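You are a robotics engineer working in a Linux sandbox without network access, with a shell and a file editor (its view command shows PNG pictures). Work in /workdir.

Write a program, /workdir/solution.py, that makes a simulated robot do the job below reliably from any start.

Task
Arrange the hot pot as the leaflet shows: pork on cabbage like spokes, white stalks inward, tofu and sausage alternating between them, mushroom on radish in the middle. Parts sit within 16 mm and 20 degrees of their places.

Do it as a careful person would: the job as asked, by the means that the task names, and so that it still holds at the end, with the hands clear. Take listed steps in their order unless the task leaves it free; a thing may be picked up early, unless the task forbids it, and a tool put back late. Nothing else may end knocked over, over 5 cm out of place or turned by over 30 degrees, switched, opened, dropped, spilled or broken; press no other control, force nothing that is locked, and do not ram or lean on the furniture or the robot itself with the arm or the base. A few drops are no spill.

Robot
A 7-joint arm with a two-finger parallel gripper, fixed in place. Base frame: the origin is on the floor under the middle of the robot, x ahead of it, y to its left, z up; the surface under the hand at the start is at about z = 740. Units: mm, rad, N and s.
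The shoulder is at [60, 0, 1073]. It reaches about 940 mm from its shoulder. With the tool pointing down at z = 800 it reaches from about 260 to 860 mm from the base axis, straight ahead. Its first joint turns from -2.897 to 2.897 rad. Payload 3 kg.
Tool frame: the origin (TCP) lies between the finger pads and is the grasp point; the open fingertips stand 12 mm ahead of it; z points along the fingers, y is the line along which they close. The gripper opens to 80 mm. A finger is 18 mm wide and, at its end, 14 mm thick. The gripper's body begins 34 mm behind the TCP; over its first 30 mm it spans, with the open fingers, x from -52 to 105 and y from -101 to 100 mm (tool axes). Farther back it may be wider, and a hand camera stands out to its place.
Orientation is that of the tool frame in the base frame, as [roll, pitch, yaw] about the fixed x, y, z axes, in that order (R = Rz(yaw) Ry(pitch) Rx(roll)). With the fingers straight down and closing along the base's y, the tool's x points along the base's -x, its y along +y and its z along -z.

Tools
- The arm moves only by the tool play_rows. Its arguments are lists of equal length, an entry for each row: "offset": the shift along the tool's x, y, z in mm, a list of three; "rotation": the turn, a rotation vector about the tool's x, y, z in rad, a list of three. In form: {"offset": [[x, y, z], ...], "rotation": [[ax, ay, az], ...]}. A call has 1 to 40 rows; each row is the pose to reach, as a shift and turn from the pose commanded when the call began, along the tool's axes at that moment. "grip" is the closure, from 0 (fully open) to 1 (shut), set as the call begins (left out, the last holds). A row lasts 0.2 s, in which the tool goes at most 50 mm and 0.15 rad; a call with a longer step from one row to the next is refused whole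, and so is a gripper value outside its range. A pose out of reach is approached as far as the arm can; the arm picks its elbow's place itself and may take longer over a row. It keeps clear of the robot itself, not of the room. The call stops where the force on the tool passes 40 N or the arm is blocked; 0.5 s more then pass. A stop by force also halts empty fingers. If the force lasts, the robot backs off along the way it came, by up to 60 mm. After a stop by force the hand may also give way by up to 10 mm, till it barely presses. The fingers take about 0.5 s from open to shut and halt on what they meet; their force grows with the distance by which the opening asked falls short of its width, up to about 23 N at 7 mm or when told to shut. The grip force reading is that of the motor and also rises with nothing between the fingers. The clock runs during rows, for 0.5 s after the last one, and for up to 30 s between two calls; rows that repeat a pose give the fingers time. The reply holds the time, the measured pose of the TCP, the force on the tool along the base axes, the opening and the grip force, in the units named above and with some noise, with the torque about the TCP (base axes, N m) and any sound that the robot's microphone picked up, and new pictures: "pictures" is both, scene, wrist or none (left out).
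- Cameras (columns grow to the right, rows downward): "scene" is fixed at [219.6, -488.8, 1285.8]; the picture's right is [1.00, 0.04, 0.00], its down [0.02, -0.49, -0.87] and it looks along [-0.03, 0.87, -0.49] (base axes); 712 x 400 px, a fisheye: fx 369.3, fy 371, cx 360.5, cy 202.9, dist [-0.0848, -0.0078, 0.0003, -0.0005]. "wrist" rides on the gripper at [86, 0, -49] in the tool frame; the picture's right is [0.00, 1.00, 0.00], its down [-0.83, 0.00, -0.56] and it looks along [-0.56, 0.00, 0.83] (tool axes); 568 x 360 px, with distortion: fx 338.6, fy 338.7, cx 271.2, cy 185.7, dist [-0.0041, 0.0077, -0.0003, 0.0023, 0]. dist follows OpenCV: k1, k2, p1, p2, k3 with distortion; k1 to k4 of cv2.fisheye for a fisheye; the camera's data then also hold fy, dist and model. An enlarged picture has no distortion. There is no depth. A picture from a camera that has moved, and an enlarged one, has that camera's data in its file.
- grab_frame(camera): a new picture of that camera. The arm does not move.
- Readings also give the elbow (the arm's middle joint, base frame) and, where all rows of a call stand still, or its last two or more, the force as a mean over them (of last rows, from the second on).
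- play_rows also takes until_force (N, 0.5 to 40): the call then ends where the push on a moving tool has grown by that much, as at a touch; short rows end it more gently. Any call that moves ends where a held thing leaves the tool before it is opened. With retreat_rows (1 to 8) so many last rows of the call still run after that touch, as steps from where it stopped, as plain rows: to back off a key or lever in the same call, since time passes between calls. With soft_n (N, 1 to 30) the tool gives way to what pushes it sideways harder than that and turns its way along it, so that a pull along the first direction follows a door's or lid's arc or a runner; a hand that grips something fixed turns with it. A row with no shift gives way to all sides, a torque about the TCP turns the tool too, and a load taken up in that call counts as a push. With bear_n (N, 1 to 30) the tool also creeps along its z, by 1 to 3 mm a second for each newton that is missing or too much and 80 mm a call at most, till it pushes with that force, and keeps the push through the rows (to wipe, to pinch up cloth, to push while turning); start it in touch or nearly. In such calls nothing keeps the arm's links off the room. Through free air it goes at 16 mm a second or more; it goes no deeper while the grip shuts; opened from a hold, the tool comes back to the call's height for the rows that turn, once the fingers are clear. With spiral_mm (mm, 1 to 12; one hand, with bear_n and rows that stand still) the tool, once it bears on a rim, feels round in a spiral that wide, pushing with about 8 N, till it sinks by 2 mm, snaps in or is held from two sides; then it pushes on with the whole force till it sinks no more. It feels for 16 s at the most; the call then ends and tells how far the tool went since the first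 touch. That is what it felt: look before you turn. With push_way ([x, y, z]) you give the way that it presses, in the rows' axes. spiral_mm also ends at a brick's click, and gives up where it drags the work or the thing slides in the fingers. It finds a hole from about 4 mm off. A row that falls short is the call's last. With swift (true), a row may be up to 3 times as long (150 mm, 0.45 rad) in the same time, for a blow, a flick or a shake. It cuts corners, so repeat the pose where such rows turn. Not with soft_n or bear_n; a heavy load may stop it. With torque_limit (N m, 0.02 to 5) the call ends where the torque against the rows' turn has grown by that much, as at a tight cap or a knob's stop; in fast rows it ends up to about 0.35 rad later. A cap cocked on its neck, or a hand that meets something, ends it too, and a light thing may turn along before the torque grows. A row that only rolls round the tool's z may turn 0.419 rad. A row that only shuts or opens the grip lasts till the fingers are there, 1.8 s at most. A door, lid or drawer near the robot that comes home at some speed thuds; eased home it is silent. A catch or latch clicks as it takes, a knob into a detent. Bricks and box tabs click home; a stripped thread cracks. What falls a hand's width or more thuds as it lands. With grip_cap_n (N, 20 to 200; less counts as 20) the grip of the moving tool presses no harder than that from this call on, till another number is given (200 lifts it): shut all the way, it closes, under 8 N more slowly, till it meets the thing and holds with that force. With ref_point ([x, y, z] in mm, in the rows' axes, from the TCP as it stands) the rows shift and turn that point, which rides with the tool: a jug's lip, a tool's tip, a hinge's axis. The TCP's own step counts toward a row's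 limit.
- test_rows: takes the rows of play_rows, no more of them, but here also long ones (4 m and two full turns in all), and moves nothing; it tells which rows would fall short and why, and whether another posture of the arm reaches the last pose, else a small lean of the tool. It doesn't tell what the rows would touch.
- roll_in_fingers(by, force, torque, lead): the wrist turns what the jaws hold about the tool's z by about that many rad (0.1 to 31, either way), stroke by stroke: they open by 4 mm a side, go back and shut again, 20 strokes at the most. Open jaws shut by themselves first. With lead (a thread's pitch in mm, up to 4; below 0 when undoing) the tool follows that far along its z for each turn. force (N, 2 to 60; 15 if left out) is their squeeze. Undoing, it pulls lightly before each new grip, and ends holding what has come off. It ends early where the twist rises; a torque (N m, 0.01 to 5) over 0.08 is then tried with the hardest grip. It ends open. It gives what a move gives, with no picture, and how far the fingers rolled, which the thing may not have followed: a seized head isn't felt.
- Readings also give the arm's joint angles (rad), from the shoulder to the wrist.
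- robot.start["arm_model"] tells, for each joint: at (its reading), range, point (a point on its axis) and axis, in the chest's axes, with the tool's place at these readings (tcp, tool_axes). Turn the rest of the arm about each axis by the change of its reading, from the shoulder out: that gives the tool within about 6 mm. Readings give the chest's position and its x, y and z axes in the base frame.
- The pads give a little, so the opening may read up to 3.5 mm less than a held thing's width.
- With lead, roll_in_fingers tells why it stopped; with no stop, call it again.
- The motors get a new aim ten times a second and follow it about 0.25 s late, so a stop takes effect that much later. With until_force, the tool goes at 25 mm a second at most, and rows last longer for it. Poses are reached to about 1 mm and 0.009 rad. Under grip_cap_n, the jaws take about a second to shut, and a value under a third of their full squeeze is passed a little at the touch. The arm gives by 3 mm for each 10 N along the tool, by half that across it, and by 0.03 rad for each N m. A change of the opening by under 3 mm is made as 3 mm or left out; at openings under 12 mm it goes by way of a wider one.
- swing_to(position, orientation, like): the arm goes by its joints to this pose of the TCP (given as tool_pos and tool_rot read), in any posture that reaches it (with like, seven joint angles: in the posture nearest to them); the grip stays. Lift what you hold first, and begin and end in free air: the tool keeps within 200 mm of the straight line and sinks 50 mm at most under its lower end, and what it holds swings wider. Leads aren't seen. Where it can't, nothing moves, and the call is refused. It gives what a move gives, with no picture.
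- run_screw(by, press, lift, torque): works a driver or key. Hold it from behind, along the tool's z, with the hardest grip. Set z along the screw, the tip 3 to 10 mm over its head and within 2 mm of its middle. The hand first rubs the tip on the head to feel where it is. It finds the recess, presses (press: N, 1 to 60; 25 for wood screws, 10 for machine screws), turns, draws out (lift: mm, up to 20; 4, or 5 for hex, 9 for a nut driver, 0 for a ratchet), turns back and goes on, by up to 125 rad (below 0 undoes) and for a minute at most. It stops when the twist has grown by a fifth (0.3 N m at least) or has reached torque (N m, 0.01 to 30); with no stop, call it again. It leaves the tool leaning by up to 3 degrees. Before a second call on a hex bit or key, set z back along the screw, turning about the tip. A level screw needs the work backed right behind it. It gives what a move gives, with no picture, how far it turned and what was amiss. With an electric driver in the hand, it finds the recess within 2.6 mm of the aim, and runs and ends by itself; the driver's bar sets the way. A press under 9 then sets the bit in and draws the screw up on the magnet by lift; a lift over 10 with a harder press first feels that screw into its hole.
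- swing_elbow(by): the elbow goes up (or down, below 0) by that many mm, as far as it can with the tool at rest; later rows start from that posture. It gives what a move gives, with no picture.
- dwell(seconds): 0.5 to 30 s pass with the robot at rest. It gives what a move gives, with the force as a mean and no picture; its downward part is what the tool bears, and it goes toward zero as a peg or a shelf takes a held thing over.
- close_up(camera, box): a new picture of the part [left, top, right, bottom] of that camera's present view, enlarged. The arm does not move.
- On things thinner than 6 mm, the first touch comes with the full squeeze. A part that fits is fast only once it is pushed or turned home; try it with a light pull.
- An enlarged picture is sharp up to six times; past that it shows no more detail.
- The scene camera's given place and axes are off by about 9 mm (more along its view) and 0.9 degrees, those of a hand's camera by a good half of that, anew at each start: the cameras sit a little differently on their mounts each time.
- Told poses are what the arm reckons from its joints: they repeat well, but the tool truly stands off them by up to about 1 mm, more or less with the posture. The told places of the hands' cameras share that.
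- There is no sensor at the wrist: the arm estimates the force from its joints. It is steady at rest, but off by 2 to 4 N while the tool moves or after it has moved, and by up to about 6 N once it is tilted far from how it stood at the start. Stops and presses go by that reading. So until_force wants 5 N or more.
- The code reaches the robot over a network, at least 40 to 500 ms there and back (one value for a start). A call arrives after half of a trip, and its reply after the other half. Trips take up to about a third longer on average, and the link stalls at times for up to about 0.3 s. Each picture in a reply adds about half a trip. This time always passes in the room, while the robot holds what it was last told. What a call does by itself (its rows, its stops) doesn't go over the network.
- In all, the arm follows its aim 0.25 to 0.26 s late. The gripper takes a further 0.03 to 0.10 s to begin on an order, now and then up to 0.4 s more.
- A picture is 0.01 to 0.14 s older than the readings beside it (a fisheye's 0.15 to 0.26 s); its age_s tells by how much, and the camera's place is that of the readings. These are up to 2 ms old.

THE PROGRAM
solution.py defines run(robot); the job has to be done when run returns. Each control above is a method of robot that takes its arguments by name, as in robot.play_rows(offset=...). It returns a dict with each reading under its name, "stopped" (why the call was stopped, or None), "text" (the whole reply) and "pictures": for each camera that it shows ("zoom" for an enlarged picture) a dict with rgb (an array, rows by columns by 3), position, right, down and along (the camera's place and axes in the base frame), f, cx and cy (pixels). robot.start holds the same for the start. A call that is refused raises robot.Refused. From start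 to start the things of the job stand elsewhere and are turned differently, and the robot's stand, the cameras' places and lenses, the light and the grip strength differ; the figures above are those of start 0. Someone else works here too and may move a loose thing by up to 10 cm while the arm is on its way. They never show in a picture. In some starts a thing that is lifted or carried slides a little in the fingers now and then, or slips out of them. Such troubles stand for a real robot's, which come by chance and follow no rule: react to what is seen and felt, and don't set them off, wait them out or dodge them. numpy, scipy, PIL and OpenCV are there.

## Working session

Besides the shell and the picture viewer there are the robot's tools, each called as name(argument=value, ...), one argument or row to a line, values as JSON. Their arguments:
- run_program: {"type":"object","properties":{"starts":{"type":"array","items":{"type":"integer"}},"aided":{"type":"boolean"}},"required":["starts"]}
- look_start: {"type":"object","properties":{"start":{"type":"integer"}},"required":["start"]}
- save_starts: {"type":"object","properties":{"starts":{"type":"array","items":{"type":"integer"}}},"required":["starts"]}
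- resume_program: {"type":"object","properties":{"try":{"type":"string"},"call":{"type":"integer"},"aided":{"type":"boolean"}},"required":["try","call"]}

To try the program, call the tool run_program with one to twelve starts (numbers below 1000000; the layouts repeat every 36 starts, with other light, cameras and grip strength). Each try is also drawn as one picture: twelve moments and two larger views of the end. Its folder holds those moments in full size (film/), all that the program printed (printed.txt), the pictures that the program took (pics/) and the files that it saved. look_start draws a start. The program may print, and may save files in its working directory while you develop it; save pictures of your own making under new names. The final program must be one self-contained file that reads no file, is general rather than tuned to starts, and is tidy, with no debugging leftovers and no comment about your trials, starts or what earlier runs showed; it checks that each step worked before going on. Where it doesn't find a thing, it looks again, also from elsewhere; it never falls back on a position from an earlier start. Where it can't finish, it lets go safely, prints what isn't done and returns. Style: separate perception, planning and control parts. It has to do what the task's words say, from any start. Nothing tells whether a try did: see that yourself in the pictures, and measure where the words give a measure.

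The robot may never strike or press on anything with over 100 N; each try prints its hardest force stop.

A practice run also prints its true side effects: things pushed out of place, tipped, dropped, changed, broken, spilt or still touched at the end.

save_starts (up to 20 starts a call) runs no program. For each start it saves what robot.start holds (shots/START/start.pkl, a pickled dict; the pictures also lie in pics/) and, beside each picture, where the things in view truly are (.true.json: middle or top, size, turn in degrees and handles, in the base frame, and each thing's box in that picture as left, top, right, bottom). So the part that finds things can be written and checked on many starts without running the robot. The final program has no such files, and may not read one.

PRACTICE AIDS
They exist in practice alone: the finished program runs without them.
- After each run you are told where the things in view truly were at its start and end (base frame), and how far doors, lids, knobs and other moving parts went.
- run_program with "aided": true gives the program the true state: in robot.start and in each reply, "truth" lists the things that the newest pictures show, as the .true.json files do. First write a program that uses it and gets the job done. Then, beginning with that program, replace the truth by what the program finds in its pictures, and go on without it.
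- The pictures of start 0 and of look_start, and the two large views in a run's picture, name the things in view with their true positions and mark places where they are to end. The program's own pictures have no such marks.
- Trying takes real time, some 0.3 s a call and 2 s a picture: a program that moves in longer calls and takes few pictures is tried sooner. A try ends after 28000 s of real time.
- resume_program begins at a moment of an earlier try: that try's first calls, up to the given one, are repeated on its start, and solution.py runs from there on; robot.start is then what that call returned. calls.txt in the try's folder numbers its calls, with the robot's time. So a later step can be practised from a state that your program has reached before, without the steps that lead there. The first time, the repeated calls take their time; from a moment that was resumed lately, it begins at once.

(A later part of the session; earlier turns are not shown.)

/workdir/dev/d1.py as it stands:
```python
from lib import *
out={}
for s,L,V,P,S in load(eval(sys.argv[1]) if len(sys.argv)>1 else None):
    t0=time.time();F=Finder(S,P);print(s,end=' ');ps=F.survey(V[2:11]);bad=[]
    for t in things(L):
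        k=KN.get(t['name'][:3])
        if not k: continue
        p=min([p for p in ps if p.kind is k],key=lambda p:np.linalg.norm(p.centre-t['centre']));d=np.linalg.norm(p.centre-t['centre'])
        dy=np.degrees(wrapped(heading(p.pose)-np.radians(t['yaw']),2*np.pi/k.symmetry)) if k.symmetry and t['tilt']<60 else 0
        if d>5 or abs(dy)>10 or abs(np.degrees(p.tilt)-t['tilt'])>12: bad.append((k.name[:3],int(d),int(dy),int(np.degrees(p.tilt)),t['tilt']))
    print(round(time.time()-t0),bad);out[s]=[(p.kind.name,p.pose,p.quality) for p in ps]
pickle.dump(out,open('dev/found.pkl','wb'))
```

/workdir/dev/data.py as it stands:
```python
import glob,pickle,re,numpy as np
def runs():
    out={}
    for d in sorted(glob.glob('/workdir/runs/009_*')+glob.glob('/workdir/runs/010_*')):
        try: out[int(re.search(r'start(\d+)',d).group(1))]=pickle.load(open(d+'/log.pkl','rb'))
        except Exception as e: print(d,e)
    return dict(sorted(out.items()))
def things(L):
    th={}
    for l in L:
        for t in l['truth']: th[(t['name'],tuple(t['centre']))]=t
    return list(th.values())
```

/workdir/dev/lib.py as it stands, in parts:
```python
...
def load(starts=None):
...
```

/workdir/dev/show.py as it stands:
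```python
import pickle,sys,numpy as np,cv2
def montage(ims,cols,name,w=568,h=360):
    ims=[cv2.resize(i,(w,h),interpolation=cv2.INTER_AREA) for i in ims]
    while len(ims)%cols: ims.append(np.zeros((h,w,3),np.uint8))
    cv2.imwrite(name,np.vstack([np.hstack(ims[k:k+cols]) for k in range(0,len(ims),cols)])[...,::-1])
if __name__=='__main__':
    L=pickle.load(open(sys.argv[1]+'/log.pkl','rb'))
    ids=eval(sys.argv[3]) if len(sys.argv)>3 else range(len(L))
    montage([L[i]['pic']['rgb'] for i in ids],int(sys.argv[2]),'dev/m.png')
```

View /workdir/dev/m.png

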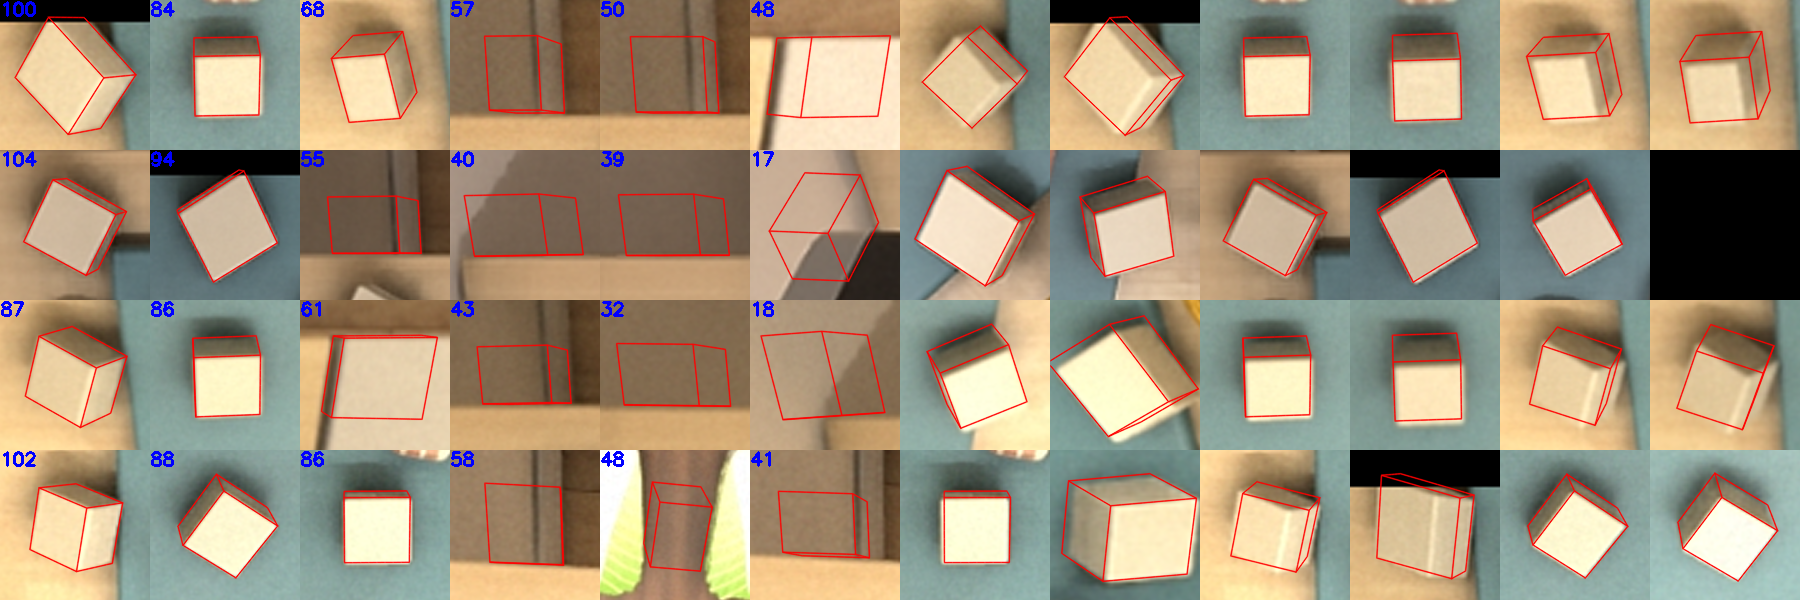

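```bash
cd /workdir
python3 - <<'E'
import pickle,numpy as np
np.set_printoptions(suppress=True,precision=3,linewidth=200)
for i in (0,7,16):
    try: s=pickle.load(open(f'shots/{i}/start.pkl','rb'))
    except Exception as e: print(e);continue
    if i==0:
        print(s.keys());m=s['arm_model']
        for k,v in m.items(): print(k,v)
    print(s['chest position'],s['chest axes'],s['arm_model']['point'][1],s['joint angles'],s['tool_pos'])
E
grep -h "^go" runs/010_start16/out.txt | cut -c1-190 | sed -n '12,30p'
```

```text
dict_keys(['stopped', 'text', 'time_s', 'tool_pos', 'tool_rot', 'ft_force', 'moment', 'finger_gap', 'gripper_force', 'joint angles', 'elbow', 'chest position', 'chest axes', 'pictures', 'arm_model'])
at [0.55885, -0.31974, 0.01239, 2.41606, 0.00471, 1.04563, 0.5681]
range [[-2.86234, 2.86234], [-1.72788, 1.72788], [-2.86234, 2.86234], [0.10472, 3.03687], [-2.86234, 2.86234], [-0.57596, 3.12414], [-3.64774, 2.07694]]
point [[60.0, 0.0, 0.0], [60.0, 0.0, 0.0], [-24.2, -52.7, 300.0], [41.6, -10.3, 325.9], [356.3, 191.1, 204.7], [356.3, 191.1, 204.7], [430.4, 238.5, 97.6]]
axis [[0.0, 0.0, 1.0], [-0.5302, 0.8479, 0.0], [-0.2665, -0.1667, 0.9493], [-0.5402, 0.8415, -0.0039], [0.7291, 0.4657, -0.5016], [-0.5382, 0.8428, 0.0001], [-0.0003, 0.0, -1.0]]
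slides [False, False, False, False, False, False, False]
tcp [430.4, 238.5, -2.4]
tool_axes [[-1.0, -0.0003, 0.0003], [-0.0003, 1.0, 0.0], [-0.0003, 0.0, -1.0]]
[0.2, 0.2, 1073.0] [[1.0, 0.0004, 0.0], [-0.0004, 1.0, 0.0], [0.0, 0.0, 1.0]] [60.0, 0.0, 0.0] [0.559, -0.319, 0.012, 2.416, 0.005, 1.045, 0.567] [430.4, 238.6, 1070.5]
[-0.0, 0.1, 1073.0] [[1.0, 0.0, 0.0], [0.0, 1.0, 0.0], [0.0, 0.0, 1.0]] [60.0, 0.0, 0.0] [0.541, -0.274, 0.003, 2.524, 0.002, 0.892, 0.546] [430.0, 224.4, 1015.9]
[Errno 2] No such file or directory: 'shots/16/start.pkl'
go [558.36 250.53 901.08  -0.89   0.06   0.05] err [-0.862  0.772  1.322  0.002 -0.004  0.004] q [-0.122, 0.33, 0.581, 2.173, -0.168, 0.719, 1.454] F [-0.2, 1.1, 0.1] 79.9 0.0
go [572.29 222.09 904.59   0.41  -0.1    0.23] err [ 0.307 -0.593 -0.09   0.004  0.005 -0.006] q [-0.272, 0.483, 0.733, 1.97, -0.351, 1.077, 0.236] F [0.0, -0.3, -0.7] 79.9 0.1
go [583.52 192.49 901.08   1.71  -0.07  -0.01] err [-0.425 -0.386  0.322  0.001 -0.005  0.003] q [-0.539, 0.461, 0.93, 2.145, -0.613, 0.829, -0.922] F [-3.5, 0.2, 0.3] 79.9 0.1
go [310.1  134.11 904.08  -0.92   0.06   0.04] err [-0.199  0.193 -0.178 -0.     0.001 -0.002] q [-0.279, -0.723, 0.967, 3.004, 0.923, 0.857, 0.752] F [-3.1, -0.4, 0.5] 79.9 0.1
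go [323.21 105.29 907.59   0.38  -0.09   0.23] err [ 0.187  0.415 -0.09   0.004 -0.002  0.   ] q [-0.314, -0.494, 0.792, 2.889, 0.431, 0.927, -0.328] F [-2.2, 2.1, -1.5] 79.9 0.0
go [333.59  75.37 904.08   1.68  -0.07  -0.01] err [ 0.406 -0.17  -0.878  0.    -0.001  0.002] q [-0.353, -0.654, 0.885, 3.03, 0.677, 0.71, -1.822] F [0.0, 0.7, 0.0] 79.9 0.1
go [563.48 154.5  956.04  -1.12   0.07   0.03] err [-0.179 -0.295 -0.237 -0.001 -0.004  0.002] q [-1.48, -0.742, 1.648, 2.196, 0.923, 1.129, 0.777] F [-0.2, -0.5, -0.8] 79.9 0.1
go [563.62  92.95 963.97   0.18  -0.04   0.24] err [-0.217 -0.146 -0.171  0.008  0.002 -0.001] q [-1.742, -0.529, 1.824, 2.093, 0.511, 1.225, -0.389] F [-1.1, 0.9, 0.9] 79.9 0.1
go [585.46  35.4  956.04   1.48  -0.07   0.01] err [ 0.141  0.397  0.563 -0.002 -0.001  0.001] q [-1.859, -0.274, 1.929, 2.258, 0.255, 0.813, -1.58] F [-2.7, -0.9, -0.1] 79.9 0.0
go [ 451.   -242.   1050.     -0.55    0.      0.  ] err [ 0.    -0.2   -0.4   -0.004  0.003  0.002] q [-1.672, -0.483, 1.042, 2.368, 0.473, 1.086, -0.363] F [-3.2, -2.3, -0.5] 79.9 0.0
go [ 614.05 -437.33  902.08   -2.01    0.07   -0.03] err [-0.449 -0.069 -0.878 -0.002  0.001  0.009] q [-0.634, 0.681, -0.061, 1.513, 0.126, 0.977, 1.264] F [-1.5, -0.5, 1.3] 79.9 0.1
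go [ 594.47 -462.22  905.59   -0.71    0.16    0.19] err [-0.471 -0.882  0.31   0.001 -0.003 -0.001] q [-0.782, 0.843, 0.105, 1.183, -0.079, 1.363, 0.035] F [-1.0, -0.1, -1.2] 79.9 0.1
go [ 572.67 -485.18  902.08    0.59   -0.04    0.06] err [ 0.633  0.481  0.122  0.004 -0.002 -0.003] q [-0.993, 0.7, 0.316, 1.515, -0.326, 0.99, -1.152] F [-0.1, 2.0, -0.6] 79.9 0.2
go [ 320.39 -511.19  902.08   -2.45    0.05   -0.06] err [-0.086  0.286  0.522 -0.001  0.     0.001] q [-0.953, 0.318, -0.162, 2.115, 0.18, 0.737, 1.213] F [-1.4, 1.5, -0.6] 79.9 0.2
go [ 292.05 -525.31  905.59   -1.15    0.23    0.1 ] err [-0.346 -0.086  0.61   0.004 -0.     0.008] q [-1.107, 0.414, -0.051, 1.906, 0.014, 1.072, -0.012] F [-0.9, -0.4, 0.1] 79.9 0.2
go [ 262.52 -536.75  902.08    0.15   -0.01    0.07] err [-0.218  0.248  0.022  0.003 -0.    -0.003] q [-1.304, 0.318, 0.108, 2.117, -0.152, 0.731, -1.234] F [0.9, 0.2, 0.5] 79.9 0.0
go [ 308.55 -686.15  896.08   -2.57    0.04   -0.06] err [ 0.051 -0.052  0.022  0.001  0.001 -0.001] q [-1.033, 0.787, -0.278, 1.372, 0.311, 1.042, 1.169] F [-0.9, -0.4, 1.3] 79.9 0.1
go [ 278.81 -697.03  899.59   -1.27    0.24    0.07] err [0.789 0.226 0.31  0.005 0.002 0.003] q [-1.21, 0.979, -0.103, 0.956, 0.082, 1.459, -0.037] F [-0.9, -0.7, 0.1] 79.9 0.1
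go [ 248.19 -705.1   896.08    0.03   -0.      0.07] err [-0.291 -0.004  0.422  0.    -0.004  0.004] q [-1.361, 0.764, 0.089, 1.382, -0.161, 1.018, -1.244] F [-1.3, 0.0, 0.7] 79.9 0.0
```

```bash
cd /workdir; ls; ls src dev runs; wc src/*
```

```text
dev
pics
runs
shots
solution.py
src
start0
dev:
a1.py
c1.py
c2.py
c3.py
cal0.py
cal1.py
cal2.py
cols.pkl
d1.py
d2.py
data.py
e1.py
e2.py
e3.py
e4.py
e5.py
f1.py
f2.py
found.pkl
geo.py
h.py
kin.py
l.png
leaf.png
lib.py
m.png
m2.png
mk.py
mounts.pkl
mv.py
n1.py
n2.py
n3.py
n4.py
o.png
o1.py
pal.pkl
rect.py
s0.png
s0.py
s1.png
s1.py
s2.png
s2.py
scenes.pkl
sheet.py
show.py
t1.py
tr.py
v1.py

runs:
002_start1
003_start10
004_start1
005_start4
006_start8
007_start8
008_start0
009_start1
009_start2
009_start3
009_start5
009_start6
009_start7
010_start12
010_start13
010_start14
010_start15
010_start16
010_start17
010_start18
010_start19
010_start20
010_start21

src:
a_head.py
b_view.py
c_scene.py
d_find.py
  165   943  7731 src/a_head.py
  214  1372 11746 src/b_view.py
  252  1578 12936 src/c_scene.py
  129   890  7487 src/d_find.py
  760  4783 39900 total
```

```bash
cd /workdir; cat src/a_head.py src/b_view.py
```

```text
"""Arranges a hot pot as its leaflet shows, working from the wrist camera alone.

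The file has five parts: what is known beforehand, perception, planning, control and the job itself.
Lengths are in mm, angles in rad, and poses are 4 x 4 matrices in the base frame.
"""
import itertools
from dataclasses import dataclass, field

import cv2
import numpy as np
from scipy import ndimage
from scipy.spatial import ConvexHull
from scipy.spatial.transform import Rotation


# ======================================================================================================
# Geometry
# ======================================================================================================

UP = np.array([0.0, 0.0, 1.0])


def turn(vector):
    return Rotation.from_rotvec(vector).as_matrix()


def spin(angle):
    return turn(np.multiply.outer(angle, UP))


def pose_of(position=(0, 0, 0), rotation=np.eye(3)):
    position, rotation = np.asarray(position, float), np.asarray(rotation, float)
    pose = np.zeros(np.broadcast_shapes(position.shape[:-1], rotation.shape[:-2]) + (4, 4))
    pose[..., :3, :3], pose[..., :3, 3], pose[..., 3, 3] = rotation, position, 1
    return pose


def apply(pose, points):
    return np.asarray(points, float) @ np.swapaxes(pose[..., :3, :3], -1, -2) + pose[..., None, :3, 3]


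def shifted(pose, offset):
    return pose_of(pose[..., :3, 3] + offset, pose[..., :3, :3])


def wrapped(angle, period=2 * np.pi):
    return (angle + period / 2) % period - period / 2


def heading(pose):
    return np.arctan2(pose[..., 1, 0], pose[..., 0, 0])


def angle_between(a, b):
    return np.arctan2(np.linalg.norm(np.cross(a, b), axis=-1), np.sum(a * b, axis=-1))


def circle(radius, count):
    angles = np.arange(count) * 2 * np.pi / count
    return radius * np.column_stack([np.cos(angles), np.sin(angles)])


def mirrored(half_outline):
    return [(x, side * y) for x, y in half_outline for side in (1, -1)]


def layers(*outlines_at_heights):
    return np.array([(x, y, z) for outline, z in outlines_at_heights for x, y in outline], float)


class Solid:
    """A convex body, given by its corners. Its edges are kept as short segments."""

    def __init__(self, corners, step=4.0):
        self.corners = np.asarray(corners, float)
        self.size = np.ptp(self.corners, axis=0)
        self.radius = np.linalg.norm(self.corners, axis=1).max()
        hull = ConvexHull(self.corners)
        self.planes, face_of = np.unique(hull.equations.round(5) + 0.0, axis=0, return_inverse=True)
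        middles, spans, sides = [], [], []
        for triangle, neighbours in enumerate(hull.neighbors):
            for opposite, other in enumerate(neighbours):
                if face_of[triangle] < face_of[other]:
                    a, b = self.corners[np.delete(hull.simplices[triangle], opposite)]
                    count = int(np.ceil(np.linalg.norm(b - a) / step))
                    middles += [a + (b - a) * (k + 0.5) / count for k in range(count)]
                    spans += [(b - a) / count] * count
                    sides += [(face_of[triangle], face_of[other])] * count
        self.middles, self.spans, self.sides = np.array(middles), np.array(spans), np.array(sides)
        self.sharp = angle_between(*self.planes[self.sides.T, :3]) > 1.0
        upper = self.planes[self.planes[:, 2] > 0.5]
        spread = (np.outer(np.arange(90), (0.7549, 0.5698)) % 1 - 0.5) * self.size[:2] * 0.9
        top = np.column_stack([spread, (-(spread @ upper[:, :2].T + upper[:, 3]) / upper[:, 2]).min(axis=1, initial=999)])
        self.top = top[self.distance(np.eye(4), top * (1.1, 1.1, 0)) < 0]

    @classmethod
    def prism(cls, outline, height, step=4.0):
        return cls(layers((outline, -height / 2), (outline, height / 2)), step)

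    @classmethod
    def box(cls, x, y, z, step=4.0):
        return cls.prism(mirrored([(-x / 2, y / 2), (x / 2, y / 2)]), z, step)

    def distance(self, pose, points):
        """How far the points are outside the body at this pose, at the least; negative inside."""
        normals = self.planes[:, :3] @ pose[:3, :3].T
        return (points @ normals.T + (self.planes[:, 3] - normals @ pose[:3, 3])).max(axis=-1)


# ======================================================================================================
# What is known beforehand: the things, the leaflet's plan and the hand
# ======================================================================================================

TABLE_Z = 740.0
POT_RADIUS, POT_RIM_Z = 148.9, 791.0
POT_FLOOR_RADIUS, POT_FLOOR_Z = 134.5, 746.0
HANDLE_LINE = np.array([(155, 33, 787), (171, 29, 787), (176, 23, 787), (176, 0, 787)], float)
HANDLE = Solid(layers(*[(mirrored([(147, 39), (181, 33)]), z) for z in (42, 52)]))
BOARD = Solid.box(235, 300, 12, step=10)
LEAFLET = Solid(layers((mirrored([(-210, 96), (210, 96)]), 0), (mirrored([(-210, 1), (210, 1)]), 265)), step=12)


@dataclass(frozen=True, eq=False)
class Kind:
    name: str
    solid: Solid
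    count: int
    symmetry: int      # like positions in a full turn about its own z; 0 for round things
    grip: float        # opening asked for, which holds it and leaves no dent


CABBAGE = Kind("cabbage", Solid.prism(mirrored(
    [(-39, 9), (-35, 14), (-28, 16.5), (-10, 18.7), (24, 21), (33, 18), (39, 10)]), 16), 6, 1, 36.5)
PORK = Kind("pork", Solid.prism(mirrored(
    [(-30.7, 8), (-29.2, 13), (-24, 15.3), (24, 15.3), (29.2, 13), (30.7, 8)]), 12), 6, 1, 30.0)
TOFU = Kind("tofu", Solid.box(31.2, 31.2, 24), 3, 4, 30.5)
SAUSAGE = Kind("sausage", Solid.prism(circle(16.2, 20), 20, step=6), 3, 0, 31.5)
RADISH = Kind("radish", Solid.prism(circle(28, 24), 18, step=8), 1, 0, 54.0)
MUSHROOM = Kind("mushroom", Solid(layers(
    (circle(20, 16), -9.5), (circle(22, 16), -4), (circle(17.5, 16), 4), (circle(8, 16), 9)), step=9), 1, 0, 42.0)
KINDS = (CABBAGE, PORK, TOFU, SAUSAGE, RADISH, MUSHROOM)

# Colours as (redness, blueness, log brightness) against the counter's wood, each with its spread.
COLOURS = {
    "wood": [((0.0, 0.0, -0.05), (0.1, 0.09, 0.22)), ((-0.1, -0.1, -0.65), (0.14, 0.14, 0.35))],
    "teal": [((-1.4, 0.84, -0.4), (0.2, 0.16, 0.25)), ((-1.25, 0.65, -1.1), (0.25, 0.22, 0.4))],
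    "brown": [((0.25, 0.06, -0.8), (0.14, 0.14, 0.25)), ((0.35, -0.1, -1.3), (0.16, 0.15, 0.25))],
    "pot": [((-0.71, 0.6, -0.75), (0.13, 0.11, 0.22)), ((-0.45, 0.38, -1.45), (0.2, 0.15, 0.3))],
    "cabbage": [((-0.3, 0.35, 0.05), (0.15, 0.18, 0.18)), ((-0.5, -0.35, 0.0), (0.16, 0.2, 0.25)),
                ((-0.95, -0.7, -0.1), (0.22, 0.25, 0.3)), ((-0.95, -0.5, -0.9), (0.25, 0.3, 0.35))],
    "pork": [((-0.05, 0.26, -0.05), (0.12, 0.09, 0.22)), ((0.26, 0.2, -0.25), (0.13, 0.1, 0.2)),
             ((0.6, 0.15, -0.4), (0.15, 0.1, 0.25)), ((0.6, -0.35, -0.9), (0.22, 0.2, 0.3))],
    "tofu": [((-0.26, 0.3, 0.0), (0.09, 0.09, 0.2)), ((-0.5, 0.2, -0.6), (0.18, 0.11, 0.3))],
    "sausage": [((0.12, 0.45, -0.8), (0.22, 0.14, 0.3)), ((0.3, 0.1, -1.5), (0.22, 0.18, 0.3))],
    "radish": [((-0.35, 0.62, 0.17), (0.14, 0.18, 0.15)), ((-0.5, 0.1, -0.45), (0.15, 0.2, 0.3))],
    "mushroom": [((0.75, -0.15, -1.0), (0.17, 0.16, 0.25)), ((1.0, -0.42, -1.55), (0.17, 0.16, 0.3))],
}
SURFACES = ("wood", "teal", "brown", "pot")

# Corners of one finger's two parts, in the tool frame with the jaws shut.
FINGER_PARTS = (layers((itertools.product((-7, 7), (0, 15)), 11.5), (itertools.product((-9, 9), (0, 15.5)), 7),
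                       (itertools.product((-9, 9), (0, 16)), -8)),
                layers((itertools.product((-10, 10), (1, 17)), -7), (itertools.product((-11, 11), (3, 32)), -34)))
# Points of the open finger that the camera sees innermost and topmost.
FINGER_MARKS = np.array([(-7, 40, 10), (7.4, 47, 10)])


# ======================================================================================================
# Perception
# ======================================================================================================

def ramp(value, low, high):
    return np.clip((value - low) / (high - low), 0, 1)


def blur(image, sigma):
    return cv2.GaussianBlur(image, (0, 0), sigma)


def gradient(image):
    return cv2.Sobel(image, cv2.CV_32F, 1, 0, scale=1 / 8), cv2.Sobel(image, cv2.CV_32F, 0, 1, scale=1 / 8)


def tool_pose(reading):
    return pose_of(reading["tool_pos"], Rotation.from_euler("xyz", reading["tool_rot"]).as_matrix())


class View:
    """An undistorted wrist picture, with the pose of the camera and of the tool."""

    def __init__(self, picture, tool, gap):
        self.lens = np.array([[picture["f"], 0, picture["cx"]],
                              [0, picture.get("fy", picture["f"]), picture["cy"]], [0, 0, 1]])
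        self.rgb = np.ascontiguousarray(picture["rgb"])
        self.valid = np.ones(self.rgb.shape[:2], np.uint8)
        if picture.get("dist") is not None:
            maps = cv2.initUndistortRectifyMap(self.lens, np.array(picture["dist"], float), None, self.lens,
                                               self.valid.shape[::-1], cv2.CV_32FC1)
            self.rgb = cv2.remap(self.rgb, *maps, cv2.INTER_CUBIC, borderMode=cv2.BORDER_REPLICATE)
            self.valid = cv2.remap(self.valid, *maps, cv2.INTER_NEAREST)
        axes = np.column_stack([picture["right"], picture["down"], picture["along"]])
        self.told = self.camera = pose_of(picture["position"], Rotation.from_matrix(axes).as_matrix())
        self.tool, self.gap = tool, gap
        self.shares = None

    @property
    def eye(self):
        return self.camera[:3, 3]

    def correct(self, mount):
        self.camera = self.told @ pose_of(mount[:3], turn(mount[3:6]))

    def project(self, points):
        image = (points - self.eye) @ self.camera[:3, :3] @ self.lens.T
        return image[..., :2] / np.maximum(image[..., 2:], 1e-3)

    def onto_plane(self, pixels, z):
        rays = np.column_stack([pixels, np.ones(len(pixels))]) @ np.linalg.inv(self.lens).T @ self.camera[:3, :3].T
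        return self.eye[:2] + rays[:, :2] * (z - self.eye[2]) / np.minimum(rays[:, 2:], -1e-3)

    def sample(self, image, points):
        """The image's values where a 2-D array of points appears; 0 outside the picture."""
        pixels = np.clip(self.project(points), -1e4, 1e4).astype(np.float32)
        return cv2.remap(image, pixels[..., 0], pixels[..., 1], cv2.INTER_LINEAR)

    def covered_by(self, corners, margin=0):
        """The mask of the pixels that a convex body with these corners covers."""
        depth = (corners - self.eye) @ self.camera[:3, 2] - 10
        cuts = [a + (b - a) * da / (da - db) for a, da in zip(corners, depth) if da > 0
                for b, db in zip(corners, depth) if db <= 0]
        mask = np.zeros_like(self.valid)
        if (depth > 0).any():
            outline = cv2.convexHull(self.project(np.vstack([corners[depth > 0], *cuts])).round().astype(np.int32))
            cv2.fillConvexPoly(mask, outline, 1)
            if margin:
                cv2.polylines(mask, [outline], True, 1, 2 * margin)
        return mask > 0

    def mask_fingers(self):
        for side in (1, -1):
            for part in FINGER_PARTS:
                corners = (part + (0, self.gap / 2, 0)) * (1, side, 1)
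                self.valid[self.covered_by(apply(self.tool, corners), 3)] = 0


class Palette:
    """Tells materials apart. Colours are taken against the counter's wood, which evens out light and camera."""

    def __init__(self, views):
        pixels = np.vstack([blur(v.rgb, 1)[::4, ::4].reshape(-1, 3) for v in views]).astype(float) + 1
        green = pixels[:, 1]
        red, blue = np.log(pixels[:, 0] / green), np.log(pixels[:, 2] / green)
        wood = (green > 90) & (-0.6 < blue) & (blue < -0.1) & (-0.08 < red) & (red < 0.35)
        usual = np.median(blue[wood & (green > 150) & (green < 215)])
        wood &= (usual - 0.15 < blue) & (blue < usual + 0.06 + 0.003 * np.maximum(green - 200, 0))
        self.level = np.median(green[wood])
        bins = [(level, wood & (abs(green - level) <= 4)) for level in range(100, 256, 8)]
        levels, reds, blues = np.array([(level, np.median(red[members]), np.median(blue[members]))
                                        for level, members in bins if members.sum() > 60]).T
        scale = np.arange(256.0)
        unclipped = levels * np.exp(reds) < 250
        self.red = scale * np.exp(np.interp(scale, levels[unclipped], reds[unclipped]))
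        self.blue = scale * np.exp(np.interp(scale, levels, blues))
        self.unit = np.maximum(scale - self.blue, 8) + 4

    def features(self, rgb):
        green = rgb[..., 1].round().astype(int)
        return ((rgb[..., 0] - np.minimum(self.red[green], 255)) / self.unit[green],
                (rgb[..., 2] - self.blue[green]) / self.unit[green])

    def classify(self, view):
        """Stores in the view how likely each pixel is of each material."""
        rgb = blur(view.rgb.astype(np.float32), 0.7)
        green = rgb[..., 1].round().astype(np.uint8)
        brightness = np.log((np.arange(256) + 4) / self.level)
        glare = 1 + ramp(np.arange(256), 235, 255)
        view.shares = {}
        for name, shades in COLOURS.items():
            view.shares[name] = 0
            for (red, blue, light), spread in shades:
                red_spread, blue_spread = (np.hypot(s * self.unit * glare, 1.5) for s in spread[:2])
                tables = [np.minimum(self.red + red * self.unit, 255), 1 / red_spread,
                          np.minimum(self.blue + blue * self.unit, 255), 1 / blue_spread,
                          ((brightness - light) / spread[2]) ** 2]
                red_mean, red_gain, blue_mean, blue_gain, miss = (cv2.LUT(green, np.float32(t)) for t in tables)
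                miss += ((rgb[..., 0] - red_mean) * red_gain) ** 2 + ((rgb[..., 2] - blue_mean) * blue_gain) ** 2
                view.shares[name] += np.float32(1 / len(shades) / np.prod(spread)) / (1 + miss / 8) ** 5.5
        view.backdrop = sum(view.shares[name] for name in SURFACES) + 0.02
        view.clutter = sum(view.shares[kind.name] for kind in KINDS)


def likeness(view, name):
    """For each pixel, the chance that it shows this material and not what is usually around it."""
    own = view.shares[name]
    rest = view.backdrop - own + view.clutter if name in SURFACES else view.backdrop + 0.25 * (view.clutter - own)
    return own / (own + rest)


class Patch:
    """The part of a view around one thing, seen head on and prepared for scoring outlines of that thing."""

    def __init__(self, view, chance, centre, reach, grain=0.6):
        along = (centre - view.eye) / np.linalg.norm(centre - view.eye)
        right = np.cross(view.camera[:3, 1], along)
        right /= np.linalg.norm(right)
        self.axes = np.column_stack([right, np.cross(along, right), along])
        self.eye, self.half, self.grain = view.eye, int(reach / grain), grain
        self.focal = np.linalg.norm(centre - view.eye) / grain
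        lens = np.array([[self.focal, 0, self.half], [0, self.focal, self.half], [0, 0, 1]])
        to_view = view.lens @ view.camera[:3, :3].T @ self.axes @ np.linalg.inv(lens)

        def warp(image, border=cv2.BORDER_REPLICATE):
            return cv2.warpPerspective(image, to_view, (2 * self.half + 1,) * 2,
                                       flags=cv2.INTER_LINEAR | cv2.WARP_INVERSE_MAP, borderMode=border)

        valid = warp(view.valid.astype(np.float32), cv2.BORDER_CONSTANT)
        valid[[0, -1]] = valid[:, [0, -1]] = 0
        seen = cv2.erode(valid, np.ones((7, 7)), borderValue=0)
        self.chance = warp(chance)
        inward = sum(np.dstack(gradient(blur(self.chance * valid, s) / (blur(valid, s) + 1e-3))) * s * 2.5 * share
                     for s, share in ((1.7, 0.35), (4, 0.35), (9, 0.3)))
        logs = np.log(blur(warp(view.rgb).astype(np.float32), 1.2) + 25)
        gx, gy = gradient(np.dstack([logs[..., 1], 2 * (logs[..., 0] - logs[..., 1]), 2 * (logs[..., 2] - logs[..., 1])]))
        energy = (gx ** 2 + gy ** 2).sum(axis=2)
        scale = 1 / np.sqrt((energy + 1e-5) * (2 * blur(energy, 4) + 4e-4))
        across = np.dstack([(gx ** 2 - gy ** 2).sum(axis=2) * scale, 2 * (gx * gy).sum(axis=2) * scale])
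        self.field = np.dstack([inward, across, np.ones_like(seen)]) * seen[..., None]
        self.grey = np.dstack([blur(logs[..., 1], 1.2), np.ones_like(seen)]) * seen[..., None]

    def pixels(self, flat):
        index = np.clip(flat * self.focal + self.half + 0.5, 0, 2 * self.half).astype(int)
        return index[..., 1], index[..., 0]

    def pattern(self, solid, poses):
        """For each pose, the pattern on the body's top, with no mean and a length of 1 if it is distinct."""
        points = (apply(poses, solid.top) - self.eye) @ self.axes
        grey, seen = np.moveaxis(self.grey[self.pixels(points[..., :2] / points[..., 2:])], -1, 0)
        grey = grey - seen * (grey.sum(axis=1) / (seen.sum(axis=1) + 1e-6))[:, None]
        shown = ramp(-poses[:, :3, 2] @ self.axes[:, 2], 0.1, 0.3)
        return grey * (shown / np.sqrt((grey ** 2).sum(axis=1) + 0.04 ** 2 * len(solid.top)))[:, None]

    def match(self, solid, poses):
        """For each pose: how well the picture bears out the body's outline, and the share of it that is in view."""
        rotations = self.axes.T @ poses[:, :3, :3]
        centres = (poses[:, :3, 3] - self.eye) @ self.axes
        eyes = -np.einsum("nij,ni->nj", rotations, centres)
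        facing = eyes @ solid.planes[:, :3].T + solid.planes[:, 3] > 0
        first, second = facing[:, solid.sides[:, 0]], facing[:, solid.sides[:, 1]]
        which, edge = np.nonzero((first != second) | (first & solid.sharp))
        outline = (first != second)[which, edge]
        points = np.einsum("mij,mj->mi", rotations[which], solid.middles[edge]) + centres[which]
        spans = np.einsum("mij,mj->mi", rotations[which], solid.spans[edge])
        flat = points[:, :2] / points[:, 2:]
        tangent = (spans[:, :2] - flat * spans[:, 2:]) / points[:, 2:]
        length = np.linalg.norm(tangent, axis=1) + 1e-12
        nx, ny = tangent[:, 1] / length, -tangent[:, 0] / length
        inside = (centres[:, :2] / centres[:, 2:])[which] - flat
        sign = np.sign(nx * inside[:, 0] + ny * inside[:, 1]) * outline
        values = self.field[self.pixels(flat)]
        colour = sign * (values[:, 0] * nx + values[:, 1] * ny)
        edges = (values[:, 2] * (nx * nx - ny * ny) + values[:, 3] * 2 * nx * ny) * np.where(outline, 0.35, 0.25)
        girth = np.bincount(which, length * outline, len(poses)) + 1e-9
        return (np.bincount(which, (colour + edges) * length, len(poses)) / girth,
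                np.bincount(which, values[:, 4] * length * outline, len(poses)) / girth)


def evolve(score, population, rounds, rng):
    """Differential evolution. Returns the best member and its score."""
    scores = score(population)
    for _ in range(rounds):
        count = len(population)
        leaders = population[np.argsort(-scores)[rng.integers(max(count // 6, 1), size=count)]]
        a, b = population[rng.integers(count, size=(2, count))]
        trial = population + rng.uniform(0.3, 0.9, (count, 1)) * (leaders - population + a - b)
        trial = np.where(rng.random(trial.shape) < 0.85, trial, population)
        trial_scores = score(trial)
        better = trial_scores > scores
        population[better], scores[better] = trial[better], trial_scores[better]
    return population[scores.argmax()], scores.max()
```

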